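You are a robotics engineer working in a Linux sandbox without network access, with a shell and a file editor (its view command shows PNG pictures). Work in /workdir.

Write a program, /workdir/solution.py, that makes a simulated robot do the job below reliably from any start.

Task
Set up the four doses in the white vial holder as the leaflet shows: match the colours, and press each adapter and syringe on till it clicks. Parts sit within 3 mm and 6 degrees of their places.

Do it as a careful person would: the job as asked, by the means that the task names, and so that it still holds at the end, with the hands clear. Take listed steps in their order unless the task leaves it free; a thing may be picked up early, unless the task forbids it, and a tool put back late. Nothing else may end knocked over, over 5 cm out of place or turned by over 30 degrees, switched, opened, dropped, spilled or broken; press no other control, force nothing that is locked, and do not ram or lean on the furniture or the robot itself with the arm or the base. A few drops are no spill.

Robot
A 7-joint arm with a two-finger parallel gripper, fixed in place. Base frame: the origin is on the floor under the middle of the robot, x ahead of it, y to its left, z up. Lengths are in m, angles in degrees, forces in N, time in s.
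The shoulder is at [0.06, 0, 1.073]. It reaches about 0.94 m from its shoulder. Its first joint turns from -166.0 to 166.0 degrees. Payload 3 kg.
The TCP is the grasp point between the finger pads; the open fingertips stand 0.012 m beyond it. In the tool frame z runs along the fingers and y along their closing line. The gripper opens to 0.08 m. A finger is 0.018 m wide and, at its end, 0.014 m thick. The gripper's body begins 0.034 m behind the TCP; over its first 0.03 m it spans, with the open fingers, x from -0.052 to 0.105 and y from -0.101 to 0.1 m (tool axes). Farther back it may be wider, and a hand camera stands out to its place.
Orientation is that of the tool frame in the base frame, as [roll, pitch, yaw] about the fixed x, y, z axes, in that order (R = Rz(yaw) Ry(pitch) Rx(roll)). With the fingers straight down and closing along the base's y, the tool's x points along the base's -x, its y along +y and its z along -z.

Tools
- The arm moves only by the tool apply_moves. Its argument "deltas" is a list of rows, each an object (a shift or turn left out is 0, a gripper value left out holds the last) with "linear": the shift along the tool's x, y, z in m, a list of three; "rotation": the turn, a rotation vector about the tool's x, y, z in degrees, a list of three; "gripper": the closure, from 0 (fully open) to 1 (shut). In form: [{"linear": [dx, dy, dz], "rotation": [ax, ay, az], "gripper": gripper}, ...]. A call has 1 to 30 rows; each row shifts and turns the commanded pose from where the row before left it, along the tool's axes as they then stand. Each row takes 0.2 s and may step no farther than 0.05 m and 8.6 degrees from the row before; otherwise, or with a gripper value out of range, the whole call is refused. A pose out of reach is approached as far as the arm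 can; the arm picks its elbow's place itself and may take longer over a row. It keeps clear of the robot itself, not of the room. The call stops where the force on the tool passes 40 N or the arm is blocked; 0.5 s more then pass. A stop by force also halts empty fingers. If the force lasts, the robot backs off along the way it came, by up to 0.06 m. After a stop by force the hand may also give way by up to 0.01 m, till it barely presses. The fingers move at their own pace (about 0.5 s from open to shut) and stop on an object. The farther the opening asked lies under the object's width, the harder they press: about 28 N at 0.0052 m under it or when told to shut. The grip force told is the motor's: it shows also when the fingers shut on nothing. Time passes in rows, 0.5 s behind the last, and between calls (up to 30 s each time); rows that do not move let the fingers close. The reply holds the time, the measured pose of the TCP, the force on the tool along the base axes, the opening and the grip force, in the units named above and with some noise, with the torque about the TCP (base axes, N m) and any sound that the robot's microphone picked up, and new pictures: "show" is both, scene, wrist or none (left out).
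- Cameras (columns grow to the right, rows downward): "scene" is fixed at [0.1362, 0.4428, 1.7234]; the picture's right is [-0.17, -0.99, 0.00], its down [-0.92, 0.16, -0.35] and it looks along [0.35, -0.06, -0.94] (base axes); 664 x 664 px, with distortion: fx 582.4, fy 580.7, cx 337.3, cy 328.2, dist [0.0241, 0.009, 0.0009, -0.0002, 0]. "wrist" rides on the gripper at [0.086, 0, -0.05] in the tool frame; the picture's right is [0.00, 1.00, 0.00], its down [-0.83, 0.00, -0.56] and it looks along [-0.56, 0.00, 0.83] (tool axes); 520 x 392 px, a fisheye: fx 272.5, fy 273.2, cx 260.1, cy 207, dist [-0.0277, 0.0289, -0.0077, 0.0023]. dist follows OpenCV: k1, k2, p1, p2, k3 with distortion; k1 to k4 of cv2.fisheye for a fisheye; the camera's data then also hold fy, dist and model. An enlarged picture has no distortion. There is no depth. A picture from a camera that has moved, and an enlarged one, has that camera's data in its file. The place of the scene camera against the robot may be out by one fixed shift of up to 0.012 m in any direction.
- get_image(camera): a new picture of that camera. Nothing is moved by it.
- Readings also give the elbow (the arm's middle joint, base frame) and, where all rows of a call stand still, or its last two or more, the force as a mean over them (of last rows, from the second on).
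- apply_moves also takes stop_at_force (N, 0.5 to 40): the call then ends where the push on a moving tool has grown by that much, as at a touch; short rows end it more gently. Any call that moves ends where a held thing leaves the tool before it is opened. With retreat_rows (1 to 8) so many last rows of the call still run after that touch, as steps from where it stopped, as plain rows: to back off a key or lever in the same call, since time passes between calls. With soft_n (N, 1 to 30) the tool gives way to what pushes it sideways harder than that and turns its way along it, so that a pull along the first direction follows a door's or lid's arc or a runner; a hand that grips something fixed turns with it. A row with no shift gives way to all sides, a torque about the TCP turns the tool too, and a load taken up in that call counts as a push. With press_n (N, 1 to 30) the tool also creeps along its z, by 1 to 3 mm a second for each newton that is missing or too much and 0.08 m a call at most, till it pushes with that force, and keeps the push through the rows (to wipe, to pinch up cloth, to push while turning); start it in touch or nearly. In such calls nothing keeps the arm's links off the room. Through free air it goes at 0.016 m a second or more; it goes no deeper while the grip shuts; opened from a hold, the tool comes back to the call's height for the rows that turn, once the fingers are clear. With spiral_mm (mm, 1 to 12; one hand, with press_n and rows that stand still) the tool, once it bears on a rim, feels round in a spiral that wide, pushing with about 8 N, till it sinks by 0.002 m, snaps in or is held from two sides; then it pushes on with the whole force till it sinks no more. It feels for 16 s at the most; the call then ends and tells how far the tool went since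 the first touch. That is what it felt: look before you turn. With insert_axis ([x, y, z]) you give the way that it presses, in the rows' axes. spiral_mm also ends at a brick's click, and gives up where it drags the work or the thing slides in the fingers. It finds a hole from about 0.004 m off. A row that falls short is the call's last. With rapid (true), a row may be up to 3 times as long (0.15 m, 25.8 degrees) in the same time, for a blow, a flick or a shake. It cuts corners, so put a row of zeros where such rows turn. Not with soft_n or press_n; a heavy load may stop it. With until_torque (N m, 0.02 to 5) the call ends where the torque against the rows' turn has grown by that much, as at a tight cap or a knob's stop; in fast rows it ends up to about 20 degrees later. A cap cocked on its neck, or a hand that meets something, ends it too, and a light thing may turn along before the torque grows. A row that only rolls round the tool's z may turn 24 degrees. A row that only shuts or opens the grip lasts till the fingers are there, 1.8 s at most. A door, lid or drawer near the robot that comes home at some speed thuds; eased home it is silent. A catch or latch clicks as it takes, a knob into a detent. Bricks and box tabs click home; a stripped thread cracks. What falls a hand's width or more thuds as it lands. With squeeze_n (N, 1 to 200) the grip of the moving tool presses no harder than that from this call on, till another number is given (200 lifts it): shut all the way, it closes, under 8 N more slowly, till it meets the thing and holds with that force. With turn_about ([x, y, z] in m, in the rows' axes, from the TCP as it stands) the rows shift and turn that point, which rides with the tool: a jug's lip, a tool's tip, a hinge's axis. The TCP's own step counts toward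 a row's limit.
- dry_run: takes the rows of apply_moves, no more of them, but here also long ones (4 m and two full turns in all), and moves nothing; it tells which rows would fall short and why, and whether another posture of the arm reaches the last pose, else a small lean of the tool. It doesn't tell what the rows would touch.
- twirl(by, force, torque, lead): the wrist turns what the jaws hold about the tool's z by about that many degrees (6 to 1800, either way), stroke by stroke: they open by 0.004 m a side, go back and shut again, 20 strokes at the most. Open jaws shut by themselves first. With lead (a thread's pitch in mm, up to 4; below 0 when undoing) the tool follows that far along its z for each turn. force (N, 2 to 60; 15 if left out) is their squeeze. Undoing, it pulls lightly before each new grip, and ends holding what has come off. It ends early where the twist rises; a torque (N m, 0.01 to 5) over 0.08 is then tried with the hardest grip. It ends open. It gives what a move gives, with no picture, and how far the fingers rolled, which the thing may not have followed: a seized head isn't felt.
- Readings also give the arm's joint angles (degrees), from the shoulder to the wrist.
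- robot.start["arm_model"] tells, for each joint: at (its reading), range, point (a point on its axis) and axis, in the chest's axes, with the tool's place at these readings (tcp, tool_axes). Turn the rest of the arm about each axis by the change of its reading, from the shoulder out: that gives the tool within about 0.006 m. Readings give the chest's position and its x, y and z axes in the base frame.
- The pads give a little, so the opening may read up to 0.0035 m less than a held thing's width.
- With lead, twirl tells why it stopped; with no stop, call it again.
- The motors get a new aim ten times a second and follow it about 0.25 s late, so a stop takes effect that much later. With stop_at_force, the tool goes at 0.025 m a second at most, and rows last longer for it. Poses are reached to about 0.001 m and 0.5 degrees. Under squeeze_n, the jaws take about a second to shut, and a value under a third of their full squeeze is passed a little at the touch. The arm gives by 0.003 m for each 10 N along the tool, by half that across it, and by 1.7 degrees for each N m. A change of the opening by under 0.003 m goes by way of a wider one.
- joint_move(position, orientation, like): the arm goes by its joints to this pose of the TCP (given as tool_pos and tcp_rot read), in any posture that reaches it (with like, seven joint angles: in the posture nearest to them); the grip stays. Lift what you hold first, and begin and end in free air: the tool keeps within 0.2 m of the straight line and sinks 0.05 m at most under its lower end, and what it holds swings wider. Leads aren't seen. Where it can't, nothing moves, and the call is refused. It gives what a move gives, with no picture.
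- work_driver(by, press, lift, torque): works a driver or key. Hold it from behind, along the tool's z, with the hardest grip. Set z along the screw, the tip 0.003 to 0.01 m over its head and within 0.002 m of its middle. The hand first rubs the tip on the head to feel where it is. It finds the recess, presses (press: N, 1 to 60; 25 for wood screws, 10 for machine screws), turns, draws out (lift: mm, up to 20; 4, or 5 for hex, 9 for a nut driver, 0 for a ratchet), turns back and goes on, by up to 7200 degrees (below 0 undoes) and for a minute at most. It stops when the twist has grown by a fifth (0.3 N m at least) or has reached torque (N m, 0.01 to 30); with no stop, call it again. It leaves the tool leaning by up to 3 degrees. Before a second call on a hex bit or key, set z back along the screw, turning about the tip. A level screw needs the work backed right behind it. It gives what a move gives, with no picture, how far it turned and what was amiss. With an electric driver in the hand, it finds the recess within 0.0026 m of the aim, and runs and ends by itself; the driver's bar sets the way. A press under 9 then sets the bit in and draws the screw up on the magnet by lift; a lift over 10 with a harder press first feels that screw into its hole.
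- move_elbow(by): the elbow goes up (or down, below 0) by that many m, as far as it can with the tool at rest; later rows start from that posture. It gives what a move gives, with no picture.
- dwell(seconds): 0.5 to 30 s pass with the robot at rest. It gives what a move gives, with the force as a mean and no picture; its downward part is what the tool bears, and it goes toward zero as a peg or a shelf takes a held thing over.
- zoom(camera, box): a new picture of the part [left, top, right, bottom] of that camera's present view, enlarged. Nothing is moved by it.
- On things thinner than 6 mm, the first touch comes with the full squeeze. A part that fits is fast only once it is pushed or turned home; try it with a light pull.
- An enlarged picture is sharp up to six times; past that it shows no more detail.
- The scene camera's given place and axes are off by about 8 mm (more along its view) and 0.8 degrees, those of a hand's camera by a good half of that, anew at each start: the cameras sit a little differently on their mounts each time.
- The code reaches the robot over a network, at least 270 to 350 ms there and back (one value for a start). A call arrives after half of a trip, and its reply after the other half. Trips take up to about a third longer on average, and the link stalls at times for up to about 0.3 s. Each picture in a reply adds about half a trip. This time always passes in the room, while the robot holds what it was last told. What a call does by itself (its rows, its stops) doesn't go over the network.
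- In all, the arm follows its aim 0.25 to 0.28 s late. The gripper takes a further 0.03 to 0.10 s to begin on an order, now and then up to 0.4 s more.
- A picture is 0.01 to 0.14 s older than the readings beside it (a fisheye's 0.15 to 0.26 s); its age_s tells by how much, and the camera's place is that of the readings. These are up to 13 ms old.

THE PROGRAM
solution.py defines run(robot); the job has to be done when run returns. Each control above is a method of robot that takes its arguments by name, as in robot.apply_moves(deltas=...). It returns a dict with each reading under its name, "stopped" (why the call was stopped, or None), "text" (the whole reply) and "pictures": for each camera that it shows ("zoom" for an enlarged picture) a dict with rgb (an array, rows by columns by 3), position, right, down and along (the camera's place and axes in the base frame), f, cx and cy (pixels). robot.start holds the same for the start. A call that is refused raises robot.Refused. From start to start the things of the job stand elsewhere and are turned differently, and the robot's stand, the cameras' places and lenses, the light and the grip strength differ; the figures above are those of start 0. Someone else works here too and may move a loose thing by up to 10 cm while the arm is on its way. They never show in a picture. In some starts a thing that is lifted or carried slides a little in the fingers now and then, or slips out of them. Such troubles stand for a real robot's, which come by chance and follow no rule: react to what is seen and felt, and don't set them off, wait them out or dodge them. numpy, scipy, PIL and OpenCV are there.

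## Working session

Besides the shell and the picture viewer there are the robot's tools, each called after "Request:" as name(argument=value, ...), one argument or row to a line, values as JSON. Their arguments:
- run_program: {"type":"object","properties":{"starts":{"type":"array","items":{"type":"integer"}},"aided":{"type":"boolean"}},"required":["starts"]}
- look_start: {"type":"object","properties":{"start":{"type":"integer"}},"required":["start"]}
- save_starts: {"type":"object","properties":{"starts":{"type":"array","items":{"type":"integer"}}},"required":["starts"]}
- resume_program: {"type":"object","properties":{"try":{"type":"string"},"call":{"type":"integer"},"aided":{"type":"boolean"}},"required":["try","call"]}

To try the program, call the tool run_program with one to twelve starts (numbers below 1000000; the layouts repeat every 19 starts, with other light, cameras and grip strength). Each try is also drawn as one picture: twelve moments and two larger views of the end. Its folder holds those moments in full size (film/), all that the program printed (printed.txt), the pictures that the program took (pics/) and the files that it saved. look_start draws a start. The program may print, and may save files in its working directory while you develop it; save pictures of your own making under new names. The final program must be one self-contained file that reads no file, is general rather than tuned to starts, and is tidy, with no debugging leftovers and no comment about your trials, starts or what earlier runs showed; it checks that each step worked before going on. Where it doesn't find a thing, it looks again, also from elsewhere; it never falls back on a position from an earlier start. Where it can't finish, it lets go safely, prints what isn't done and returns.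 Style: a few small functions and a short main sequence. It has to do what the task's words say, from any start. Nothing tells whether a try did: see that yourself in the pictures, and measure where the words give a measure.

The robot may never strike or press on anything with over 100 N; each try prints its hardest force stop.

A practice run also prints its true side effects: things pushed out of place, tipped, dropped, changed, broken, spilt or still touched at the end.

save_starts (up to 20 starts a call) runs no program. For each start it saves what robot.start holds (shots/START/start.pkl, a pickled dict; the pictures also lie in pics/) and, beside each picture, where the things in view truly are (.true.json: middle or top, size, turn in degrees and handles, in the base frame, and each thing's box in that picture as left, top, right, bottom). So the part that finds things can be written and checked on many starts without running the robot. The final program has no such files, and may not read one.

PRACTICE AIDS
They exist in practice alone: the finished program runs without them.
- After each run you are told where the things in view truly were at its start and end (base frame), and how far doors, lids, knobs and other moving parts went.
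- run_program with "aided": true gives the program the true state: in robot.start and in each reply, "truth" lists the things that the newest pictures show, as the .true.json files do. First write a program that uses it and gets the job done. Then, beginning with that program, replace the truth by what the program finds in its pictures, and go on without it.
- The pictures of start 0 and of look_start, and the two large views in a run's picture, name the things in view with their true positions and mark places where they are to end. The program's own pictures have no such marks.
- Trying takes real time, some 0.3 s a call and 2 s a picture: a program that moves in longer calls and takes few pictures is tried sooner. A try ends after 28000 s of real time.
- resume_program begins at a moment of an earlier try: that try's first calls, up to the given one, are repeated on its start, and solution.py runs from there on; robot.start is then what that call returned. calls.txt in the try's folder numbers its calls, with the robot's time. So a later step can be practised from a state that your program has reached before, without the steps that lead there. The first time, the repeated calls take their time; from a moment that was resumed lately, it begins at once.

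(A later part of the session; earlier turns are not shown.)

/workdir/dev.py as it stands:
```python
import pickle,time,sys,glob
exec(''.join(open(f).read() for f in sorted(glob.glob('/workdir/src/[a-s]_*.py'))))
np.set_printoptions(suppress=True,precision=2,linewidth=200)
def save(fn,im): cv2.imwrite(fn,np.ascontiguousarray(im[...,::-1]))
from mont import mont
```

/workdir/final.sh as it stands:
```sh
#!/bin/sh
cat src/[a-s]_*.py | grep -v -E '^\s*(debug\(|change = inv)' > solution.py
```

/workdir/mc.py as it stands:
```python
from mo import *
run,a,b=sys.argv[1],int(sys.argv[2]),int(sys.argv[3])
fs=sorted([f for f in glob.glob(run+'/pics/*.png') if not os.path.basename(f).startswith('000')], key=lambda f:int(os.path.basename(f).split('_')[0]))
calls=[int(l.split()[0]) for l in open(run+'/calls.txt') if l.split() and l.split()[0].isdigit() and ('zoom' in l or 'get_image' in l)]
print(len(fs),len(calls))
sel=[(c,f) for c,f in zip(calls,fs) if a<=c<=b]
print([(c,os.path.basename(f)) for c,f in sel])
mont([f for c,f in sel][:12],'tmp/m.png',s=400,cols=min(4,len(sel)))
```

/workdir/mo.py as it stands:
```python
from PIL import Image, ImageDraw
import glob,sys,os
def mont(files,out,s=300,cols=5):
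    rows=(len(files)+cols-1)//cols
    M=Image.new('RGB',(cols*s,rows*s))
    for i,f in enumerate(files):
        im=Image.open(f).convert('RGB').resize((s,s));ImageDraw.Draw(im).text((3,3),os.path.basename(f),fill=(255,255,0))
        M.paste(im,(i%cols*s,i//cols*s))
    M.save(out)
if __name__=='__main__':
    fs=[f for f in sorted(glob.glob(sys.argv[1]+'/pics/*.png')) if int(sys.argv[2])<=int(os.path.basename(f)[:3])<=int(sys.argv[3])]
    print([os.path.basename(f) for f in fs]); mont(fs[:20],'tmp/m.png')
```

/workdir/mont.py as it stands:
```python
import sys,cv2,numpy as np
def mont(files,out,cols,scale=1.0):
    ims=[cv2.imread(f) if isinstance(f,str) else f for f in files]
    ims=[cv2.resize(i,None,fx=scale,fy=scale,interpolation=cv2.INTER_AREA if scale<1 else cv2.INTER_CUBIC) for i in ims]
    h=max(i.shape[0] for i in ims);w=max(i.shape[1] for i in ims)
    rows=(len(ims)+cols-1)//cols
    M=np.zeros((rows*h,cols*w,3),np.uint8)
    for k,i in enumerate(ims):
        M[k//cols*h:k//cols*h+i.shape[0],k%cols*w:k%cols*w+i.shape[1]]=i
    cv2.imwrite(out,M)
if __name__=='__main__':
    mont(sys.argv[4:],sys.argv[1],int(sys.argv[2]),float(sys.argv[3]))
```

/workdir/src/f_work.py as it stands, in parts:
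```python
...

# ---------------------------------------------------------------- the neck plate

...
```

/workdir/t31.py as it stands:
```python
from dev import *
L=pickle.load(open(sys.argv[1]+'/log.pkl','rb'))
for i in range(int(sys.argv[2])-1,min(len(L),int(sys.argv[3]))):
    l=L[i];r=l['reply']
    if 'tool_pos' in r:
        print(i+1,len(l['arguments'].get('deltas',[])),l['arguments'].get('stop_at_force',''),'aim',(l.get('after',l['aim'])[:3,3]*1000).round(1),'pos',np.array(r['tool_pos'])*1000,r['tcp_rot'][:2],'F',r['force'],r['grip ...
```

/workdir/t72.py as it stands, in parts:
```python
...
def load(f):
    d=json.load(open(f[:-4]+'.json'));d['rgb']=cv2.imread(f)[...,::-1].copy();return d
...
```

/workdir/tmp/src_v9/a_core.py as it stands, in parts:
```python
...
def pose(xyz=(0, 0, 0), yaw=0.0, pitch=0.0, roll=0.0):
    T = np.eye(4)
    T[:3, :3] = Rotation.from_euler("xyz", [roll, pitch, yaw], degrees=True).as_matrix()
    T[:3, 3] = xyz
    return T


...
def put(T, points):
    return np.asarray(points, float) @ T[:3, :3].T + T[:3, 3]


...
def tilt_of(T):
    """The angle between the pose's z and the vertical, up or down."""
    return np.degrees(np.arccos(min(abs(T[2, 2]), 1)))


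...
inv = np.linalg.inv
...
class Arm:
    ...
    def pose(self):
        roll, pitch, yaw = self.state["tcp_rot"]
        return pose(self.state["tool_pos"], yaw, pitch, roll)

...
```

```bash
cd /workdir; OMP_NUM_THREADS=1 python rep.py runs/048_* 2>&1 | grep -v "extra presses" | tail -50; for r in 046_start1041 048_start1043 048_start1047; do echo == $r; grep -B6 "TROUBLE plate" runs/$r/notes.txt | cut -c1-140; done
```

```text
048_start1042 OK worst [np.float64(1.1), 1] calls 340 t 628.9
048_start1043 OK worst [np.float64(1.8), 1] calls 366 t 703.3
   [120] TROUBLE plate None the hand met something on its way down
048_start1044 OK worst [np.float64(1.6), 1] calls 316 t 617.0
048_start1045 OK worst [np.float64(1.4), 1] calls 335 t 630.6
   [59]   held 0.0189 0.9800 [ 0.2 -0.  -5.7] tilt -0.2 yaw -0.0 [0. 0. 0.]
048_start1046 OK worst [np.float64(1.4), 1] calls 335 t 653.4
048_start1047 OK worst [np.float64(1.2), 1] calls 375 t 768.6
   [127] TROUBLE plate None the hand met something on its way down
048_start1048 OK worst [np.float64(1.4), 1] calls 352 t 710.8
   [127] STOP stopped in row 7: the held thing left the tool; the commanded pose is now the measured one
   [127] TROUBLE plate None it slipped out
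048_start1049 OK worst [np.float64(1.7), 1] calls 321 t 604.8
048_start1050 OK worst [np.float64(1.7), 1] calls 340 t 653.4
   [198]   held 0.0143 0.8100 [3.6 0.1 4. ] tilt -0.4 yaw 0.0 [ 4.  0. -3.]
048_start1051 OK worst [np.float64(1.0), 1] calls 316 t 585.9
048_start1052 OK worst [np.float64(2.1), 1] calls 318 t 614.0
048_start1053 OK worst [np.float64(1.5), 1] calls 321 t 586.3
== 046_start1041
[117]   seated vial 2 0.8100 0.0026
[117]   seated vial 3 0.6300 0.0032
[120] plate 0.9728 [427.2 424.5 740. ] -40.7417 [0.5 0.6 0. ]
[120]   across -0.0125
[120]   along 0.0125 94 0 [ 0.  -0.  17.5]
[122]   hoverplate 0.9784 [0.4 0.5 0. ] 0.0739
[127] TROUBLE plate None the hand met something on its way down
== 048_start1043
[110]   seated vial 2 0.7600 0.0029
[110]   seated vial 3 0.6600 0.0031
[113] plate 0.9511 [427.2 452.6 740. ] -43.2022 [0.4 0.7 0. ]
[113]   across -0.0068
[113]   along 0.0145 -88 10 [-0.   2.1 17.3]
[115]   hoverplate 0.9531 [-0.1 -0.   0. ] 0.0093
[120] TROUBLE plate None the hand met something on its way down
== 048_start1047
[117]   seated vial 2 0.8300 0.0022
[117]   seated vial 3 0.7200 0.0016
[120] plate 0.9565 [439.9 421.9 740. ] -43.0602 [0.4 0.5 0. ]
[120]   across -0.0099
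[120]   along 0.0314 92 0 [-0.   0.  17.5]
[122]   hoverplate 0.9313 [-0.1  0.8  0. ] 0.1809
[127] TROUBLE plate None the hand met something on its way down
```

```bash
cd /workdir; python t31.py runs/046_start1041 123 129;echo; python t31.py runs/048_start1043 116 122; echo; python t31.py runs/048_start1047 123 129; cat > t73.py <<'E'
from dev import *
import re,os
for run in sorted(glob.glob('runs/04[368]_*')):
    notes=open(run+'/notes.txt').read().splitlines()
    idx=[int(re.match(r'\[(\d+)',notes[i+1])[1]) for i,l in enumerate(notes[:-1]) if ' along ' in l and 'hoverplate' in notes[i+1]]
    if not idx: continue
    L=pickle.load(open(run+'/log.pkl','rb'))
    for k in idx:
        t=[t for t in L[k-1]['reply']['truth'] if t['name']=='neck plate'][0]
        P=pose(t['centre'],t['turn'] if 'turn' in t else t['yaw'])
        out=[]
        for j in range(k+2,k+5):
            r=L[j]['reply']
            if 'tool_pos' not in r: break
            T=pose(r['tool_pos'],*r['tcp_rot'][::-1]);tip=put(inv(P)@T,(0,0,0.012))*1000
            out.append('%s%s'%((tip+[0,0,6.5]).round(1),'*' if r['stopped'] else ''))
        print(os.path.basename(run),k,*out,'w',r.get('grip_width'),'F',r.get('force'),round(tilt_of(T)))
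E
python t73.py
```

```text
123 3  aim [427.6 425.  792.5] pos [429.3 424.2 793.8] [-180.0, -0.2] F [0.3, -0.1, -0.3] 0.0473 0.1  
124 3 5 aim [427.6 425.  785.4] pos [426.9 425.3 785.2] [-180.0, -0.2] F [0.0, -0.8, 0.2] 0.0473 0.2  
125 3 5 aim [427.6 425.  776.9] pos [427.3 425.5 776.7] [-179.9, 0.2] F [-0.4, 0.9, 0.0] 0.0473 0.0  
126 3 5 aim [427.6 425.  768.5] pos [428.5 425.  768.5] [-179.9, 0.2] F [0.1, -0.3, 0.8] 0.0473 0.1  
127 5 4 aim [428.6 424.9 765.1] pos [428.6 424.9 765.1] [-180.0, -0.2] F [0.3, -0.7, -0.7] 0.0473 0.0 stopped in row 4: the force on the tool changed by as much a 
128 3  aim [427.6 425.  805.1] pos [427.6 424.6 805.1] [179.9, -0.3] F [-0.2, 0.2, -0.9] 0.0473 0.0  
129 6  aim [ 427.6  425.  1040. ] pos [ 426.5  424.8 1039. ] [-180.0, -0.3] F [0.5, -0.6, 0.1] 0.0473 0.1  

116 3  aim [428.6 454.1 792.3] pos [427.5 454.3 791.9] [179.9, -10.2] F [0.1, 1.0, 1.0] 0.048 0.0  
117 2 5 aim [428.6 454.1 784. ] pos [429.1 454.  783.4] [179.9, -10.2] F [-0.4, 0.4, 0.5] 0.048 0.1  
118 2 5 aim [428.6 454.1 775.9] pos [428.1 454.3 776.3] [179.9, -10.2] F [0.9, -0.9, -0.3] 0.048 0.0  
119 2 5 aim [428.6 454.1 768.3] pos [428.7 453.4 768.3] [179.9, -9.7] F [-0.2, -0.1, 0.9] 0.048 0.1  
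120 5 4 aim [429.3 454.2 758. ] pos [429.3 454.2 758. ] [-179.8, -9.7] F [-0.2, -0.7, 0.6] 0.0479 0.1 stopped in row 5: the force on the tool changed by as much a 
121 3  aim [428.6 454.1 798. ] pos [428.7 453.9 797.9] [-179.8, -9.6] F [0.2, 0.0, -0.6] 0.0478 0.2  
122 7  aim [ 428.6  454.1 1040. ] pos [ 426.8  453.3 1040.1] [-179.8, -9.6] F [-0.5, -0.1, -0.4] 0.0478 0.0  

123 3  aim [439.8 422.7 792.5] pos [439.  421.6 792.5] [179.9, 0.2] F [0.0, 0.1, 0.5] 0.0476 0.1  
124 3 5 aim [439.8 422.7 784.5] pos [439.6 423.5 783.3] [179.9, 0.2] F [0.3, 0.2, 0.4] 0.0476 0.1  
125 2 5 aim [439.8 422.7 775.9] pos [441.2 421.8 777.5] [-179.9, -0.3] F [-0.2, 0.7, 0.3] 0.0476 0.0  
126 3 5 aim [439.8 422.7 768.5] pos [440.3 422.9 768.6] [-179.9, -0.3] F [0.1, 0.0, -0.8] 0.0476 0.1  
127 5 4 aim [440.8 422.2 765. ] pos [440.8 422.2 765. ] [179.9, 0.2] F [-0.5, -0.5, 0.1] 0.0476 0.0 stopped in row 3: the force on the tool changed by as much a 
128 3  aim [439.8 422.7 805. ] pos [439.  421.9 803.4] [179.9, 0.1] F [-0.5, 0.3, 0.3] 0.0476 0.0  
129 6  aim [ 439.8  422.7 1040. ] pos [ 439.   423.5 1041.1] [179.9, 0.1] F [-0.4, -0.5, -0.3] 0.0476 0.1  
043_start1008 113 [ 0.1 -0.3 25.1] [ 0.7  0.2 16.4] [-0.3 -2.6  6.4] w 0.0477 F [0.6, 0.5, -0.5] 5
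043_start1012 133 [-1.3 -0.4 24.7] [ 0.2  0.  17.7] [0.4 0.2 5.1] w 0.048 F [-0.5, -0.6, -0.2] 5
043_start1013 131 [-0.  -0.6 24.3] [-1.5 -0.7 17.5] [0.1 0.1 5.2] w 0.048 F [0.6, -0.1, 0.6] 0
043_start1018 112 [ 1.1 -0.9 25.3] [ 0.6  1.  15.3] [ 0.7 -0.9  7.3] w 0.0481 F [0.4, 0.4, -0.1] 0
043_start1020 117 [-0.2 -0.2 24.4] [-0.4 -0.2 18.4] [-0.1  0.6  5.7] w 0.0478 F [0.8, -0.9, 0.5] 10
043_start1021 113 [ 0.7 -0.7 24.6] [-0.4 -0.8 17.1] [-0.6  0.1  5.5] w 0.0483 F [0.7, 0.5, 0.7] 0
043_start1023 114 [ 0.8 -0.4 25.5] [-0.8 -0.7 17. ] [ 0.1 -0.2  5.7] w 0.048 F [0.2, 0.1, 0.3] 10
043_start1024 135 [-0.4 -0.4 24.4] [-0.8 -1.6 17.6] [-0.2  0.1  5.8] w 0.0479 F [0.0, 0.1, 0.6] 10
043_start1026 113 [-0.3 -0.6 25.1] [-0.2 -0.2 16.9] [ 0.6 -0.   6.5] w 0.0477 F [0.3, 0.4, -0.7] 0
043_start1027 114 [  56.1 -260.   287.4] w None F None 15
043_start1027 135 [-1.   0.5 25.8] [-0.2  0.3 16.7] [-0.5  0.4  6. ] w 0.048 F [-0.4, 0.7, 0.2] 10
043_start1041 115 [-0.2  1.2 24.6] [ 0.6  1.5 18.2] [-1.4  1.1 13.5]* w 0.0477 F [-1.0, 0.0, 0.3] 0
043_start1041 142 [ 0.5  1.2 25.2] [ 0.3  1.  16.5] [0.5 0.5 6.2] w 0.0476 F [0.8, 1.1, 0.3] 0
046_start1024 114 [-1.2 -0.8 25.3] [-1.4 -0.4 17. ] [-0.  -0.8  5.7] w 0.0482 F [-0.3, -0.5, 0.0] 10
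046_start1026 120 [ 1.1 -0.  25.2] [ 0.8 -0.1 16.8] [-1.   1.   5.5] w 0.0483 F [-0.6, -0.5, -0.6] 5
046_start1028 114 [-0.7 -1.1 25.3] [-0.2  0.1 17. ] [-0.6 -1.3  5.7] w 0.0476 F [-0.5, 0.2, -0.9] 0
046_start1030 132 [ 0.2 -0.7 24.9] [-0.4  0.3 16.4] [-0.2 -0.6  6.3] w 0.0479 F [-0.2, 0.4, -0.2] 5
046_start1031 114 [-1.1 -0.1 24.9] [-0.8  1.  17.6] [-0.8  0.4  5.6] w 0.0477 F [0.8, 0.2, -0.9] 5
046_start1036 114 [ 0.3  0.8 25.1] [-0.3  0.1 17.2] [-0.2  0.9  6.3] w 0.048 F [-0.4, -0.6, -0.6] 0
046_start1037 124 [-1.5  1.8 25.6] [ 0.3 -0.8 17.1] [0.4 0.8 4.5] w 0.0479 F [0.2, 0.4, 0.4] 0
046_start1038 154 [-1.   0.2 24.9] [ 0.8 -0.9 17.4] [-0.3 -0.1  5.4] w 0.0479 F [-0.5, -0.3, -0.2] 0
046_start1039 114 [-1.  -1.8 24.3] [-0.3 -0.5 16.7] [-0.5 -0.6  6.5] w 0.0476 F [0.5, 0.1, -0.3] 10
046_start1041 122 [-0.8  1.3 25.2] [ 0.5  1.7 17. ] [ 0.6  1.8 13.6]* w 0.0473 F [0.3, -0.7, -0.7] 0
046_start1041 149 [ 0.3  1.6 24.4] [-0.8  1.7 17. ] [0.7 0.7 6.5] w 0.0478 F [0.2, -0.3, 0.0] 0
048_start1042 115 [ 0.1 -0.  25.3] [-0.8 -0.7 16.2] [ 0.4 -0.2  6.3] w 0.0477 F [0.0, -0.1, -0.2] 10
048_start1043 115 [-0.1 -0.4 25. ] [ 0.9 -0.6 17. ] [0.9 0.4 6.7]* w 0.0479 F [-0.2, -0.7, 0.6] 10
048_start1043 141 [-0.8 -0.5 24.5] [-0.6  0.1 16.9] [0.1 0.2 6.3] w 0.0479 F [-0.5, 0.2, 0.6] 10
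048_start1045 114 [-0.5 -0.4 23.9] [ 0.1 -1.1 18.8] [-1.2 -0.9  5.8] w 0.048 F [-0.2, -0.9, -0.8] 5
048_start1046 113 [ 0.3 -1.7 24. ] [-0.7  0.9 18.3] [-0.2  0.   5.4] w 0.048 F [0.6, 0.1, -0.5] 5
048_start1047 122 [ 1.7  0.  26. ] [ 0.3  0.2 17.1] [ 1.2 -0.1 13.5]* w 0.0476 F [-0.5, -0.5, 0.1] 0
048_start1047 150 [ 0.4  0.2 26. ] [ 0.7 -0.9 16.5] [-0.1  0.8  6.2] w 0.0475 F [0.7, 0.7, -0.3] 0
048_start1050 115 [-1.6  0.4 25.3] [-0.2  0.7 16.7] [ 0.4 -0.3  5.4] w 0.048 F [0.3, -1.0, 0.2] 5
```

```bash
cd /workdir; cp -r src tmp/src_v10; ./final.sh; python -m py_compile solution.py; python - <<'E'
import ast,re,collections
s=open('solution.py').read();t=ast.parse(s)
names=collections.Counter(re.findall(r'[A-Za-z_]\w*',s))
defs=set()
for n in ast.walk(t):
    if isinstance(n,(ast.FunctionDef,ast.ClassDef)): defs.add(n.name)
    if isinstance(n,(ast.Import,ast.ImportFrom)): defs|={(a.asname or a.name) for a in n.names}
    if isinstance(n,ast.Name) and isinstance(n.ctx,ast.Store): defs.add(n.id)
print('once only:',[d for d in defs if names[d]==1])
for f in ast.walk(t):
    if isinstance(f,ast.FunctionDef):
        st={n.id for n in ast.walk(f) if isinstance(n,ast.Name) and isinstance(n.ctx,ast.Store)}|{a.arg for a in f.args.args}
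        ld={n.id for n in ast.walk(f) if isinstance(n,ast.Name) and isinstance(n.ctx,ast.Load)}
        u=st-ld-{'_','self'}
        if u: print(f.name,u)
E
grep -n -i -E "debug|pickle|truth|open\(|\bstart [0-9]|trial" solution.py; awk 'length>120{print FNR": "length}' solution.py; wc -l solution.py
```

```text
once only: ['run']
1157 solution.py
```

Request:
run_program(
  starts=[2012,2013,2014,2015,2016,2017,2018,2019,2020,2021,2022,2023],
)

```text
start 2012: the program ran to its end; ended at 721 s after 360 calls; force stops 0; side effects: none; picture: runs/049_start2012/film.png
truly, at the start (base frame, m): neck plate middle [0.427, 0.453, 0.746], turned -43.0 degrees; blue band vial middle [0.243, 0.53, 0.775], turned 133.0 degrees; red band vial middle [0.121, 0.487, 0.775], turned -74.0 degrees; green band vial middle [0.274, 0.6, 0.775], turned -180.0 degrees; yellow band vial middle [0.2, 0.468, 0.775], turned -37.0 degrees; blue vial adapter middle [0.277, 0.315, 0.757], turned 31.0 degrees; blue band syringe middle [0.559, 0.29, 0.811], turned -41.0 degrees; red vial adapter middle [0.293, 0.253, 0.757], turned 180.0 degrees; red band syringe middle [0.488, 0.205, 0.811], turned -41.0 degrees; green vial adapter middle [0.211, 0.279, 0.757], turned -127.0 degrees; green band syringe middle [0.525, 0.247, 0.811], turned -41.0 degrees; yellow vial adapter middle [0.193, 0.391, 0.757], turned 58.0 degrees; yellow band syringe middle [0.45, 0.162, 0.811], turned -41.0 degrees; red tape gun middle [0.062, 0.626, 0.769], turned 55.0 degrees
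truly, at the end (base frame, m): neck plate middle [0.352, 0.365, 0.799], turned -45.0 degrees; blue band vial middle [0.285, 0.432, 0.781], turned -160.0 degrees; red band vial middle [0.329, 0.388, 0.781], turned -73.0 degrees; green band vial middle [0.373, 0.344, 0.781], turned 180.0 degrees; yellow band vial middle [0.417, 0.3, 0.781], turned -177.0 degrees; blue vial adapter middle [0.285, 0.431, 0.824], turned 32.0 degrees; blue band syringe middle [0.286, 0.431, 0.897], turned -46.0 degrees; red vial adapter middle [0.329, 0.388, 0.824], turned 179.0 degrees; red band syringe middle [0.33, 0.387, 0.897], turned -45.0 degrees; green vial adapter middle [0.373, 0.344, 0.824], turned -129.0 degrees; green band syringe middle [0.374, 0.344, 0.897], turned -45.0 degrees; yellow vial adapter middle [0.417, 0.3, 0.824], turned 24.0 degrees; yellow band syringe middle [0.419, 0.3, 0.897], turned -45.0 degrees; syringe stand middle [0.505, 0.226, 0.76], turned -41.0 degrees
truly, parts that move: left spill locker door turns from 0 (shut) to 105 (open) degrees: 0 at the start, 0 to 0 on the way, 0 at the end; brown ward carton right top flap turns from 90 (shut) to 0 (open) degrees: -0 at the start, -0 to -0 on the way, -0 at the end; brown ward carton right wall turns from 90 (shut) to 0 (open) degrees: 2 at the start, 2 to 2 on the way, 2 at the end; brown ward carton right bottom flap turns from 90 (shut) to 0 (open) degrees: -0 at the start, -0 to -0 on the way, -0 at the end
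Trouble with the vial of dose 1: it is no longer where it was seen.
All four doses are set up.

start 2013: the program ran to its end; ended at 666 s after 341 calls; force stops 0; side effects: none; picture: runs/049_start2013/film.png
truly, at the start (base frame, m): neck plate middle [0.438, 0.614, 0.746], turned -56.0 degrees; blue band vial middle [0.271, 0.623, 0.775], turned 16.0 degrees; red band vial middle [0.354, 0.339, 0.775], turned -11.0 degrees; green band vial middle [0.22, 0.547, 0.775], turned 108.0 degrees; yellow band vial middle [0.127, 0.484, 0.775], turned 111.0 degrees; blue vial adapter middle [0.31, 0.444, 0.757], turned -158.0 degrees; blue band syringe middle [0.587, 0.399, 0.811], turned -34.0 degrees; red vial adapter middle [0.242, 0.392, 0.757], turned -41.0 degrees; red band syringe middle [0.526, 0.307, 0.811], turned -34.0 degrees; green vial adapter middle [0.415, 0.181, 0.757], turned -17.0 degrees; green band syringe middle [0.557, 0.354, 0.811], turned -34.0 degrees; yellow vial adapter middle [0.379, 0.256, 0.757], turned 118.0 degrees; yellow band syringe middle [0.493, 0.26, 0.811], turned -34.0 degrees
truly, at the end (base frame, m): neck plate middle [0.387, 0.472, 0.799], turned -45.0 degrees; blue band vial middle [0.32, 0.537, 0.781], turned 80.0 degrees; red band vial middle [0.364, 0.494, 0.781], turned -11.0 degrees; green band vial middle [0.408, 0.449, 0.781], turned 108.0 degrees; yellow band vial middle [0.452, 0.405, 0.781], turned -30.0 degrees; blue vial adapter middle [0.321, 0.537, 0.824], turned -157.0 degrees; blue band syringe middle [0.321, 0.537, 0.897], turned -45.0 degrees; red vial adapter middle [0.364, 0.494, 0.824], turned -40.0 degrees; red band syringe middle [0.365, 0.493, 0.897], turned -45.0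 degrees; green vial adapter middle [0.409, 0.449, 0.824], turned -19.0 degrees; green band syringe middle [0.409, 0.449, 0.897], turned -45.0 degrees; yellow vial adapter middle [0.452, 0.405, 0.824], turned 74.0 degrees; yellow band syringe middle [0.453, 0.405, 0.897], turned -45.0 degrees; syringe stand middle [0.54, 0.33, 0.76], turned -34.0 degrees
truly, parts that move: left spill locker door turns from 0 (shut) to 105 (open) degrees: 0 at the start, 0 to 0 on the way, 0 at the end; brown ward carton right wall turns from 90 (shut) to 0 (open) degrees: 2 at the start, 2 to 2 on the way, 2 at the end; brown ward carton right bottom flap turns from 90 (shut) to 0 (open) degrees: -0 at the start, -0 to -0 on the way, -0 at the end
Trouble with the vial of dose 1: it is no longer where it was seen.
All four doses are set up.

start 2014: the program ran to its end; ended at 704 s after 352 calls; force stops 0; side effects: none; picture: runs/049_start2014/film.png
truly, at the start (base frame, m): neck plate middle [0.534, 0.578, 0.746], turned -44.0 degrees; blue band vial middle [0.343, 0.455, 0.775], turned -144.0 degrees; red band vial middle [0.198, 0.53, 0.775], turned -67.0 degrees; green band vial middle [0.389, 0.726, 0.775], turned -62.0 degrees; yellow band vial middle [0.278, 0.63, 0.775], turned -23.0 degrees; blue vial adapter middle [0.355, 0.345, 0.757], turned -53.0 degrees; blue band syringe middle [0.682, 0.402, 0.811], turned -51.0 degrees; red vial adapter middle [0.306, 0.529, 0.757], turned 39.0 degrees; red band syringe middle [0.597, 0.332, 0.811], turned -51.0 degrees; green vial adapter middle [0.43, 0.264, 0.757], turned 114.0 degrees; green band syringe middle [0.64, 0.367, 0.811], turned -51.0 degrees; yellow vial adapter middle [0.502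, 0.145, 0.757], turned 25.0 degrees; yellow band syringe middle [0.551, 0.297, 0.811], turned -51.0 degrees
truly, at the end (base frame, m): neck plate middle [0.458, 0.472, 0.799], turned -45.0 degrees; blue band vial middle [0.391, 0.538, 0.781], turned -144.0 degrees; red band vial middle [0.435, 0.493, 0.781], turned -67.0 degrees; green band vial middle [0.479, 0.451, 0.781], turned -61.0 degrees; yellow band vial middle [0.522, 0.406, 0.781], turned 177.0 degrees; blue vial adapter middle [0.391, 0.538, 0.824], turned -42.0 degrees; blue band syringe middle [0.392, 0.538, 0.897], turned -45.0 degrees; red vial adapter middle [0.435, 0.493, 0.824], turned 44.0 degrees; red band syringe middle [0.436, 0.493, 0.897], turned -45.0 degrees; green vial adapter middle [0.479, 0.451, 0.824], turned 109.0 degrees; green band syringe middle [0.48, 0.45, 0.897], turned -45.0 degrees; yellow vial adapter middle [0.522, 0.406, 0.824], turned -35.0 degrees; yellow band syringe middle [0.523, 0.405, 0.897], turned -45.0 degrees; syringe stand middle [0.617, 0.35, 0.76], turned -51.0 degrees
truly, parts that move: left spill locker door turns from 0 (shut) to 105 (open) degrees: 0 at the start, 0 to 0 on the way, 0 at the end; brown ward carton right bottom flap turns from 90 (shut) to 0 (open) degrees: -0 at the start, -0 to -0 on the way, -0 at the end; brown ward carton right wall turns from 90 (shut) to 0 (open) degrees: 2 at the start, 2 to 2 on the way, 2 at the end; brown ward carton right top flap turns from 90 (shut) to 0 (open) degrees: -0 at the start, -0 to -0 on the way, -0 at the end
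Trouble with the adapter of dose 3: it is no longer where it was seen.
All four doses are set up.

start 2015: the program ran to its end; ended at 667 s after 336 calls; force stops 0; side effects: none; picture: runs/049_start2015/film.png
truly, at the start (base frame, m): neck plate middle [0.441, 0.655, 0.746], turned -41.0 degrees; blue band vial middle [0.117, 0.679, 0.775], turned 132.0 degrees; red band vial middle [0.328, 0.469, 0.775], turned -81.0 degrees; green band vial middle [0.263, 0.776, 0.775], turned 166.0 degrees; yellow band vial middle [0.191, 0.716, 0.775], turned -128.0 degrees; blue vial adapter middle [0.338, 0.359, 0.757], turned -32.0 degrees; blue band syringe middle [0.553, 0.492, 0.811], turned -47.0 degrees; red vial adapter middle [0.265, 0.566, 0.757], turned 99.0 degrees; red band syringe middle [0.473, 0.415, 0.811], turned -47.0 degrees; green vial adapter middle [0.23, 0.614, 0.757], turned -27.0 degrees; green band syringe middle [0.514, 0.453, 0.811], turned -47.0 degrees; yellow vial adapter middle [0.18, 0.507, 0.757], turned 91.0 degrees; yellow band syringe middle [0.431, 0.376, 0.811], turned -47.0 degrees
truly, at the end (base frame, m): neck plate middle [0.351, 0.578, 0.799], turned 135.0 degrees; blue band vial middle [0.285, 0.643, 0.781], turned 130.0 degrees; red band vial middle [0.329, 0.599, 0.781], turned -80.0 degrees; green band vial middle [0.373, 0.556, 0.781], turned 166.0 degrees; yellow band vial middle [0.417, 0.512, 0.781], turned 112.0 degrees; blue vial adapter middle [0.285, 0.643, 0.824], turned -34.0 degrees; blue band syringe middle [0.286, 0.643, 0.897], turned -46.0 degrees; red vial adapter middle [0.329, 0.599, 0.824], turned 103.0 degrees; red band syringe middle [0.33, 0.599, 0.897], turned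 -45.0 degrees; green vial adapter middle [0.373, 0.556, 0.824], turned -26.0 degrees; green band syringe middle [0.374, 0.556, 0.897], turned -45.0 degrees; yellow vial adapter middle [0.417, 0.512, 0.824], turned 132.0 degrees; yellow band syringe middle [0.417, 0.513, 0.897], turned -45.0 degrees; syringe stand middle [0.492, 0.434, 0.76], turned -47.0 degrees
truly, parts that move: left spill locker door turns from 0 (shut) to 105 (open) degrees: 0 at the start, 0 to 0 on the way, 0 at the end; brown ward carton right wall turns from 90 (shut) to 0 (open) degrees: 2 at the start, 2 to 2 on the way, 2 at the end; brown ward carton right bottom flap turns from 90 (shut) to 0 (open) degrees: -0 at the start, -0 to -0 on the way, -0 at the end
All four doses are set up.

start 2016: the program ran to its end; ended at 653 s after 339 calls; force stops 0; side effects: none; picture: runs/049_start2016/film.png
truly, at the start (base frame, m): neck plate middle [0.44, 0.423, 0.746], turned -43.0 degrees; blue band vial middle [0.213, 0.535, 0.775], turned 31.0 degrees; red band vial middle [0.15, 0.339, 0.775], turned 86.0 degrees; green band vial middle [0.296, 0.567, 0.775], turned -156.0 degrees; yellow band vial middle [0.115, 0.452, 0.775], turned -37.0 degrees; blue vial adapter middle [0.355, 0.259, 0.757], turned 38.0 degrees; blue band syringe middle [0.615, 0.32, 0.811], turned -46.0 degrees; red vial adapter middle [0.438, 0.131, 0.757], turned -3.0 degrees; red band syringe middle [0.536, 0.243, 0.811], turned -46.0 degrees; green vial adapter middle [0.362, 0.14, 0.757], turned 10.0 degrees; green band syringe middle [0.576, 0.282, 0.811], turned -46.0 degrees; yellow vial adapter middle [0.311, 0.183, 0.757], turned -99.0 degrees; yellow band syringe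 middle [0.494, 0.204, 0.811], turned -46.0 degrees; dose leaflet middle [0.606, 0.585, 0.873], turned -50.0 degrees; syringe stand middle [0.554, 0.262, 0.76], turned -46.0 degrees
truly, at the end (base frame, m): neck plate middle [0.352, 0.366, 0.799], turned -45.0 degrees; blue band vial middle [0.285, 0.432, 0.781], turned 31.0 degrees; red band vial middle [0.329, 0.388, 0.781], turned 86.0 degrees; green band vial middle [0.374, 0.344, 0.781], turned -156.0 degrees; yellow band vial middle [0.417, 0.3, 0.781], turned -78.0 degrees; blue vial adapter middle [0.285, 0.432, 0.824], turned 20.0 degrees; blue band syringe middle [0.286, 0.432, 0.897], turned -45.0 degrees; red vial adapter middle [0.329, 0.388, 0.824], turned -4.0 degrees; red band syringe middle [0.33, 0.388, 0.897], turned -45.0 degrees; green vial adapter middle [0.374, 0.345, 0.824], turned 12.0 degrees; green band syringe middle [0.375, 0.345, 0.897], turned -45.0 degrees; yellow vial adapter middle [0.417, 0.3, 0.824], turned -81.0 degrees; yellow band syringe middle [0.417, 0.3, 0.897], turned -45.0 degrees; syringe stand middle [0.555, 0.263, 0.76], turned -46.0 degrees
truly, parts that move: left spill locker door turns from 0 (shut) to 105 (open) degrees: 0 at the start, 0 to 0 on the way, 0 at the end; brown ward carton right top flap turns from 90 (shut) to 0 (open) degrees: -0 at the start, -0 to -0 on the way, -0 at the end; brown ward carton right bottom flap turns from 90 (shut) to 0 (open) degrees: -0 at the start, -0 to -0 on the way, -0 at the end; brown ward carton right wall turns from 90 (shut) to 0 (open) degrees: 2 at the start, 2 to 2 on the way, 2 at the end
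All four doses are set up.

start 2017: the program ran to its end; ended at 726 s after 358 calls; force stops 0; side effects: none; picture: runs/049_start2017/film.png
truly, at the start (base frame, m): neck plate middle [0.46, 0.521, 0.746], turned -28.0 degrees; blue band vial middle [0.294, 0.405, 0.775], turned 176.0 degrees; red band vial middle [0.144, 0.425, 0.775], turned -141.0 degrees; green band vial middle [0.221, 0.651, 0.775], turned 131.0 degrees; yellow band vial middle [0.146, 0.584, 0.775], turned 109.0 degrees; blue vial adapter middle [0.215, 0.465, 0.757], turned -80.0 degrees; blue band syringe middle [0.56, 0.322, 0.811], turned -45.0 degrees; red vial adapter middle [0.291, 0.26, 0.757], turned 121.0 degrees; red band syringe middle [0.483, 0.243, 0.811], turned -45.0 degrees; green vial adapter middle [0.303, 0.614, 0.757], turned 120.0 degrees; green band syringe middle [0.522, 0.283, 0.811], turned -45.0 degrees; yellow vial adapter middle [0.173, 0.354, 0.757], turned 31.0 degrees; yellow band syringe middle [0.441, 0.203, 0.811], turned -45.0 degrees; syringe stand middle [0.501, 0.263, 0.76], turned -45.0 degrees
truly, at the end (base frame, m): neck plate middle [0.351, 0.436, 0.799], turned -45.0 degrees; blue band vial middle [0.285, 0.502, 0.781], turned 177.0 degrees; red band vial middle [0.329, 0.459, 0.781], turned -140.0 degrees; green band vial middle [0.373, 0.415, 0.781], turned 131.0 degrees; yellow band vial middle [0.416, 0.371, 0.781], turned 119.0 degrees; blue vial adapter middle [0.285, 0.502, 0.824], turned -74.0 degrees; blue band syringe middle [0.285, 0.502, 0.897], turned -45.0 degrees; red vial adapter middle [0.329, 0.459, 0.824], turned 109.0 degrees; red band syringe middle [0.33, 0.458, 0.897], turned -45.0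 degrees; green vial adapter middle [0.373, 0.415, 0.824], turned 118.0 degrees; green band syringe middle [0.374, 0.415, 0.897], turned -45.0 degrees; yellow vial adapter middle [0.416, 0.371, 0.824], turned 30.0 degrees; yellow band syringe middle [0.417, 0.371, 0.897], turned -45.0 degrees; syringe stand middle [0.501, 0.263, 0.76], turned -45.0 degrees
truly, parts that move: left spill locker door turns from 0 (shut) to 105 (open) degrees: 0 at the start, 0 to 0 on the way, 0 at the end; brown ward carton right top flap turns from 90 (shut) to 0 (open) degrees: -0 at the start, -0 to -0 on the way, -0 at the end; brown ward carton right wall turns from 90 (shut) to 0 (open) degrees: 2 at the start, 2 to 2 on the way, 2 at the end
Trouble with the neck plate: it slipped out.
All four doses are set up.

start 2018: the program ran to its end; ended at 669 s after 337 calls; force stops 0; side effects: none; picture: runs/049_start2018/film.png
truly, at the start (base frame, m): neck plate middle [0.789, 0.186, 0.746], turned -96.0 degrees; blue band vial middle [0.473, 0.341, 0.775], turned -6.0 degrees; red band vial middle [0.581, 0.318, 0.775], turned 9.0 degrees; green band vial middle [0.692, 0.316, 0.775], turned 168.0 degrees; yellow band vial middle [0.484, 0.209, 0.775], turned 53.0 degrees; blue vial adapter middle [0.565, 0.024, 0.757], turned -107.0 degrees; blue band syringe middle [0.752, -0.088, 0.811], turned -84.0 degrees; red vial adapter middle [0.557, 0.203, 0.757], turned 95.0 degrees; red band syringe middle [0.642, -0.101, 0.811], turned -84.0 degrees; green vial adapter middle [0.56, 0.109, 0.757], turned 28.0 degrees; green band syringe middle [0.697, -0.095, 0.811], turned -84.0 degrees; yellow vial adapter middle [0.479, 0.084, 0.757], turned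 -20.0 degrees; yellow band syringe middle [0.584, -0.106, 0.811], turned -84.0 degrees
truly, at the end (base frame, m): neck plate middle [0.657, 0.11, 0.799], turned -90.0 degrees; blue band vial middle [0.656, 0.204, 0.781], turned -5.0 degrees; red band vial middle [0.656, 0.142, 0.781], turned 9.0 degrees; green band vial middle [0.656, 0.08, 0.781], turned 168.0 degrees; yellow band vial middle [0.656, 0.018, 0.781], turned -98.0 degrees; blue vial adapter middle [0.656, 0.204, 0.824], turned -106.0 degrees; blue band syringe middle [0.657, 0.203, 0.897], turned -90.0 degrees; red vial adapter middle [0.657, 0.142, 0.824], turned 93.0 degrees; red band syringe middle [0.657, 0.141, 0.897], turned -90.0 degrees; green vial adapter middle [0.656, 0.079, 0.824], turned 30.0 degrees; green band syringe middle [0.657, 0.079, 0.897], turned -90.0 degrees; yellow vial adapter middle [0.656, 0.018, 0.824], turned 20.0 degrees; yellow band syringe middle [0.657, 0.017, 0.897], turned -90.0 degrees; syringe stand middle [0.668, -0.097, 0.76], turned -84.0 degrees
truly, parts that move: left spill locker door turns from 0 (shut) to 105 (open) degrees: 0 at the start, 0 to 0 on the way, 0 at the end; brown ward carton right bottom flap turns from 90 (shut) to 0 (open) degrees: -0 at the start, -0 to -0 on the way, -0 at the end; brown ward carton right wall turns from 90 (shut) to 0 (open) degrees: 2 at the start, 2 to 2 on the way, 2 at the end
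All four doses are set up.

start 2019: the program ran to its end; ended at 684 s after 340 calls; force stops 0; side effects: none; picture: runs/049_start2019/film.png
truly, at the start (base frame, m): neck plate middle [0.444, 0.51, 0.746], turned -47.0 degrees; blue band vial middle [0.137, 0.413, 0.775], turned 12.0 degrees; red band vial middle [0.162, 0.54, 0.775], turned -117.0 degrees; green band vial middle [0.284, 0.621, 0.775], turned -128.0 degrees; yellow band vial middle [0.271, 0.36, 0.775], turned -141.0 degrees; blue vial adapter middle [0.202, 0.292, 0.757], turned -136.0 degrees; blue band syringe middle [0.492, 0.271, 0.811], turned -44.0 degrees; red vial adapter middle [0.202, 0.488, 0.757], turned -58.0 degrees; red band syringe middle [0.415, 0.192, 0.811], turned -44.0 degrees; green vial adapter middle [0.196, 0.352, 0.757], turned -149.0 degrees; green band syringe middle [0.455, 0.232, 0.811], turned -44.0 degrees; yellow vial adapter middle [0.328, 0.324, 0.757], turned 16.0 degrees; yellow band syringe middle [0.375, 0.151, 0.811], turned -44.0 degrees; syringe stand middle [0.433, 0.211, 0.76], turned -44.0 degrees; left spill locker door middle [0.842, 0.227, 0.925], turned to 0.0 degrees (shut 0.0, open 105.0)
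truly, at the end (base frame, m): neck plate middle [0.351, 0.436, 0.799], turned -45.0 degrees; blue band vial middle [0.285, 0.502, 0.781], turned 12.0 degrees; red band vial middle [0.328, 0.458, 0.781], turned -118.0 degrees; green band vial middle [0.373, 0.414, 0.781], turned -128.0 degrees; yellow band vial middle [0.417, 0.37, 0.781], turned -92.0 degrees; blue vial adapter middle [0.285, 0.502, 0.824], turned -117.0 degrees; blue band syringe middle [0.286, 0.501, 0.897], turned -45.0 degrees; red vial adapter middle [0.329, 0.458, 0.824], turned -58.0 degrees; red band syringe middle [0.329, 0.458, 0.897], turned -45.0 degrees; green vial adapter middle [0.373, 0.414, 0.824], turned -145.0 degrees; green band syringe middle [0.374, 0.414, 0.897], turned -46.0 degrees; yellow vial adapter middle [0.417, 0.37, 0.824], turned -16.0 degrees; yellow band syringe middle [0.418, 0.369, 0.897], turned -45.0 degrees; syringe stand middle [0.434, 0.212, 0.76], turned -44.0 degrees
truly, parts that move: left spill locker door turns from 0 (shut) to 105 (open) degrees: 0 at the start, 0 to 0 on the way, 0 at the end; brown ward carton right wall turns from 90 (shut) to 0 (open) degrees: 2 at the start, 2 to 2 on the way, 2 at the end
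All four doses are set up.

start 2020: the program ran to its end; ended at 648 s after 337 calls; force stops 0; side effects: none; picture: runs/049_start2020/film.png
truly, at the start (base frame, m): neck plate middle [0.526, 0.537, 0.746], turned -43.0 degrees; blue band vial middle [0.253, 0.382, 0.775], turned -90.0 degrees; red band vial middle [0.31, 0.741, 0.775], turned 144.0 degrees; green band vial middle [0.214, 0.608, 0.775], turned -141.0 degrees; yellow band vial middle [0.357, 0.284, 0.775], turned -97.0 degrees; blue vial adapter middle [0.221, 0.53, 0.757], turned -73.0 degrees; blue band syringe middle [0.566, 0.381, 0.811], turned -44.0 degrees; red vial adapter middle [0.312, 0.431, 0.757], turned -29.0 degrees; red band syringe middle [0.49, 0.301, 0.811], turned -44.0 degrees; green vial adapter middle [0.143, 0.529, 0.757], turned -87.0 degrees; green band syringe middle [0.529, 0.341, 0.811], turned -44.0 degrees; yellow vial adapter middle [0.183, 0.455, 0.757], turned 109.0 degrees; yellow band syringe middle [0.45, 0.26, 0.811], turned -44.0 degrees; syringe stand middle [0.508, 0.321, 0.76], turned -44.0 degrees
truly, at the end (base frame, m): neck plate middle [0.387, 0.472, 0.799], turned -45.0 degrees; blue band vial middle [0.321, 0.538, 0.781], turned -89.0 degrees; red band vial middle [0.365, 0.493, 0.781], turned 145.0 degrees; green band vial middle [0.408, 0.45, 0.781], turned -141.0 degrees; yellow band vial middle [0.452, 0.406, 0.781], turned -136.0 degrees; blue vial adapter middle [0.321, 0.538, 0.824], turned -71.0 degrees; blue band syringe middle [0.321, 0.538, 0.897], turned -44.0 degrees; red vial adapter middle [0.365, 0.493, 0.824], turned -27.0 degrees; red band syringe middle [0.365, 0.493, 0.897], turned -45.0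 degrees; green vial adapter middle [0.408, 0.45, 0.824], turned -87.0 degrees; green band syringe middle [0.41, 0.451, 0.897], turned -45.0 degrees; yellow vial adapter middle [0.452, 0.406, 0.824], turned 51.0 degrees; yellow band syringe middle [0.453, 0.406, 0.897], turned -44.0 degrees; syringe stand middle [0.509, 0.321, 0.76], turned -44.0 degrees
truly, parts that move: left spill locker door turns from 0 (shut) to 105 (open) degrees: 0 at the start, 0 to 0 on the way, 0 at the end; brown ward carton right top flap turns from 90 (shut) to 0 (open) degrees: -0 at the start, -0 to -0 on the way, -0 at the end; brown ward carton right wall turns from 90 (shut) to 0 (open) degrees: 2 at the start, 2 to 2 on the way, 2 at the end; brown ward carton right bottom flap turns from 90 (shut) to 0 (open) degrees: -0 at the start, -0 to -0 on the way, -0 at the end
All four doses are set up.

start 2021: the program ran to its end; ended at 654 s after 319 calls; force stops 0; side effects: none; picture: runs/049_start2021/film.png
truly, at the start (base frame, m): neck plate middle [0.468, 0.496, 0.746], turned -40.0 degrees; blue band vial middle [0.29, 0.593, 0.775], turned -103.0 degrees; red band vial middle [0.204, 0.441, 0.775], turned 0.0 degrees; green band vial middle [0.353, 0.648, 0.775], turned 135.0 degrees; yellow band vial middle [0.169, 0.525, 0.775], turned -78.0 degrees; blue vial adapter middle [0.218, 0.571, 0.757], turned 80.0 degrees; blue band syringe middle [0.601, 0.298, 0.811], turned -48.0 degrees; red vial adapter middle [0.334, 0.287, 0.757], turned 66.0 degrees; red band syringe middle [0.519, 0.224, 0.811], turned -48.0 degrees; green vial adapter middle [0.281, 0.32, 0.757], turned 84.0 degrees; green band syringe middle [0.561, 0.261, 0.811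], turned -48.0 degrees; yellow vial adapter middle [0.408, 0.245, 0.757], turned -86.0 degrees; yellow band syringe middle [0.476, 0.186, 0.811], turned -48.0 degrees; red tape gun middle [0.097, 0.661, 0.769], turned 55.0 degrees
truly, at the end (base frame, m): neck plate middle [0.387, 0.401, 0.799], turned -45.0 degrees; blue band vial middle [0.321, 0.467, 0.781], turned -104.0 degrees; red band vial middle [0.365, 0.423, 0.781], turned 0.0 degrees; green band vial middle [0.408, 0.379, 0.781], turned 136.0 degrees; yellow band vial middle [0.452, 0.335, 0.781], turned -69.0 degrees; blue vial adapter middle [0.321, 0.467, 0.824], turned 78.0 degrees; blue band syringe middle [0.321, 0.467, 0.897], turned -45.0 degrees; red vial adapter middle [0.365, 0.423, 0.824], turned 65.0 degrees; red band syringe middle [0.366, 0.423, 0.897], turned -45.0 degrees; green vial adapter middle [0.408, 0.379, 0.824], turned 86.0 degrees; green band syringe middle [0.409, 0.379, 0.897], turned -45.0 degrees; yellow vial adapter middle [0.453, 0.335, 0.824], turned -87.0 degrees; yellow band syringe middle [0.453, 0.334, 0.897], turned -45.0 degrees; syringe stand middle [0.539, 0.242, 0.76], turned -48.0 degrees
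truly, parts that move: left spill locker door turns from 0 (shut) to 105 (open) degrees: 0 at the start, 0 to 0 on the way, 0 at the end; brown ward carton right wall turns from 90 (shut) to 0 (open) degrees: 2 at the start, 2 to 2 on the way, 2 at the end; brown ward carton right bottom flap turns from 90 (shut) to 0 (open) degrees: -0 at the start, -0 to -0 on the way, -0 at the end
All four doses are set up.

start 2022: the program ran to its end; ended at 710 s after 351 calls; force stops 0; side effects: none; picture: runs/049_start2022/film.png
truly, at the start (base frame, m): neck plate middle [0.583, 0.14, 0.746], turned -70.0 degrees; blue band vial middle [0.295, 0.272, 0.775], turned -154.0 degrees; red band vial middle [0.44, 0.319, 0.775], turned -13.0 degrees; green band vial middle [0.387, 0.184, 0.775], turned -40.0 degrees; yellow band vial middle [0.303, 0.138, 0.775], turned -29.0 degrees; blue vial adapter middle [0.361, 0.033, 0.757], turned 13.0 degrees; blue band syringe middle [0.583, -0.166, 0.811], turned -94.0 degrees; red vial adapter middle [0.306, -0.113, 0.757], turned 84.0 degrees; red band syringe middle [0.473, -0.159, 0.811], turned -94.0 degrees; green vial adapter middle [0.361, -0.033, 0.757], turned -39.0 degrees; green band syringe middle [0.529, -0.163, 0.811], turned -94.0 degrees; yellow vial adapter middle [0.278, 0.019, 0.757], turned 24.0 degrees; yellow band syringe middle [0.416, -0.154, 0.811], turned -94.0 degrees; syringe stand middle [0.5, -0.16, 0.76], turned -94.0 degrees; dose leaflet middle [0.775, 0.121, 0.873], turned -92.0 degrees
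truly, at the end (base frame, m): neck plate middle [0.457, 0.06, 0.799], turned -90.0 degrees; blue band vial middle [0.456, 0.153, 0.781], turned -155.0 degrees; red band vial middle [0.457, 0.092, 0.781], turned 18.0 degrees; green band vial middle [0.457, 0.03, 0.781], turned -40.0 degrees; yellow band vial middle [0.456, -0.032, 0.781], turned 21.0 degrees; blue vial adapter middle [0.457, 0.153, 0.824], turned 14.0 degrees; blue band syringe middle [0.457, 0.152, 0.897], turned -96.0 degrees; red vial adapter middle [0.457, 0.092, 0.824], turned 92.0 degrees; red band syringe middle [0.457, 0.091, 0.897], turned -90.0 degrees; green vial adapter middle [0.457, 0.029, 0.824], turned -33.0 degrees; green band syringe middle [0.458, 0.028, 0.897], turned -90.0 degrees; yellow vial adapter middle [0.456, -0.032, 0.824], turned 43.0 degrees; yellow band syringe middle [0.457, -0.033, 0.897], turned -90.0 degrees; syringe stand middle [0.5, -0.161, 0.76], turned -94.0 degrees; dose leaflet middle [0.775, 0.121, 0.873], turned -92.0 degrees
truly, parts that move: left spill locker door turns from 0 (shut) to 105 (open) degrees: 0 at the start, 0 to 0 on the way, 0 at the end; brown ward carton right bottom flap turns from 90 (shut) to 0 (open) degrees: -0 at the start, -0 to -0 on the way, -0 at the end; brown ward carton right wall turns from 90 (shut) to 0 (open) degrees: 2 at the start, 2 to 2 on the way, 2 at the end; brown ward carton right top flap turns from 90 (shut) to 0 (open) degrees: -0 at the start, -0 to -0 on the way, -0 at the end
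Trouble with the vial of dose 2: it slipped out.
All four doses are set up.

start 2023: the program ran to its end; ended at 737 s after 382 calls; force stops 0; side effects: none; picture: runs/049_start2023/film.png
truly, at the start (base frame, m): neck plate middle [0.462, 0.482, 0.746], turned -41.0 degrees; blue band vial middle [0.146, 0.517, 0.775], turned 109.0 degrees; red band vial middle [0.141, 0.414, 0.775], turned 81.0 degrees; green band vial middle [0.242, 0.534, 0.775], turned -43.0 degrees; yellow band vial middle [0.225, 0.342, 0.775], turned 54.0 degrees; blue vial adapter middle [0.201, 0.468, 0.757], turned 155.0 degrees; blue band syringe middle [0.591, 0.331, 0.811], turned -41.0 degrees; red vial adapter middle [0.344, 0.335, 0.757], turned 152.0 degrees; red band syringe middle [0.519, 0.247, 0.811], turned -41.0 degrees; green vial adapter middle [0.365, 0.281, 0.757], turned 64.0 degrees; green band syringe middle [0.556, 0.289, 0.811], turned -41.0 degrees; yellow vial adapter middle [0.395, 0.234, 0.757], turned 39.0 degrees; yellow band syringe middle [0.481, 0.204, 0.811], turned -41.0 degrees; syringe stand middle [0.536, 0.267, 0.76], turned -41.0 degrees; left spill locker door middle [0.878, 0.191, 0.925], turned to 0.0 degrees (shut 0.0, open 105.0)
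truly, at the end (base frame, m): neck plate middle [0.387, 0.401, 0.799], turned -45.0 degrees; blue band vial middle [0.321, 0.466, 0.781], turned 109.0 degrees; red band vial middle [0.365, 0.424, 0.781], turned 81.0 degrees; green band vial middle [0.408, 0.379, 0.781], turned -43.0 degrees; yellow band vial middle [0.453, 0.336, 0.781], turned -93.0 degrees; blue vial adapter middle [0.321, 0.466, 0.824], turned 163.0 degrees; blue band syringe middle [0.321, 0.467, 0.897], turned -45.0 degrees; red vial adapter middle [0.365, 0.424, 0.824], turned 154.0 degrees; red band syringe middle [0.366, 0.424, 0.897], turned -45.0 degrees; green vial adapter middle [0.408, 0.379, 0.824], turned 65.0 degrees; green band syringe middle [0.409, 0.379, 0.897], turned -45.0 degrees; yellow vial adapter middle [0.453, 0.336, 0.824], turned 29.0 degrees; yellow band syringe middle [0.454, 0.336, 0.897], turned -45.0 degrees; syringe stand middle [0.537, 0.268, 0.76], turned -41.0 degrees
truly, parts that move: left spill locker door turns from 0 (shut) to 105 (open) degrees: 0 at the start, 0 to 0 on the way, 0 at the end; brown ward carton right wall turns from 90 (shut) to 0 (open) degrees: 2 at the start, 2 to 2 on the way, 2 at the end; brown ward carton right bottom flap turns from 90 (shut) to 0 (open) degrees: -0 at the start, -0 to -0 on the way, -0 at the end
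Trouble with the adapter of dose 1: it is not in the fingers.
All four doses are set up.
```

```bash
cd /workdir; cp solution.py tmp/final_v3.py; python mc.py runs/049_start2022 256 300; sed -n 256,284p runs/049_start2022/calls.txt | tr '\n' ';'
```

```text
95 95
[(256, '293_zoom.png'), (259, '296_zoom.png'), (266, '304_zoom.png'), (268, '306_zoom.png'), (270, '308_zoom.png'), (275, '313_zoom.png'), (281, '320_zoom.png'), (288, '327_zoom.png'), (290, '329_zoom.png'), (292, '331_zoom.png'), (297, '337_zoom.png')]
256 529.8 s zoom;257 537.0 s joint_move;258 541.2 s apply_moves;259 541.6 s zoom;260 543.6 s apply_moves;261 545.1 s apply_moves;262 546.8 s apply_moves;263 548.3 s apply_moves;264 550.2 s apply_moves;265 551.5 s apply_moves;266 551.9 s zoom;267 555.0 s apply_moves;268 555.5 s zoom;269 565.7 s apply_moves;270 566.1 s zoom;271 567.9 s apply_moves;272 569.2 s apply_moves;273 570.4 s apply_moves;274 573.0 s apply_moves;275 573.4 s zoom;276 575.3 s apply_moves;277 577.6 s apply_moves;278 578.9 s apply_moves;279 582.3 s apply_moves;280 586.4 s apply_moves;281 586.8 s zoom;282 588.8 s apply_moves;283 590.2 s apply_moves;284 591.7 s apply_moves;
```

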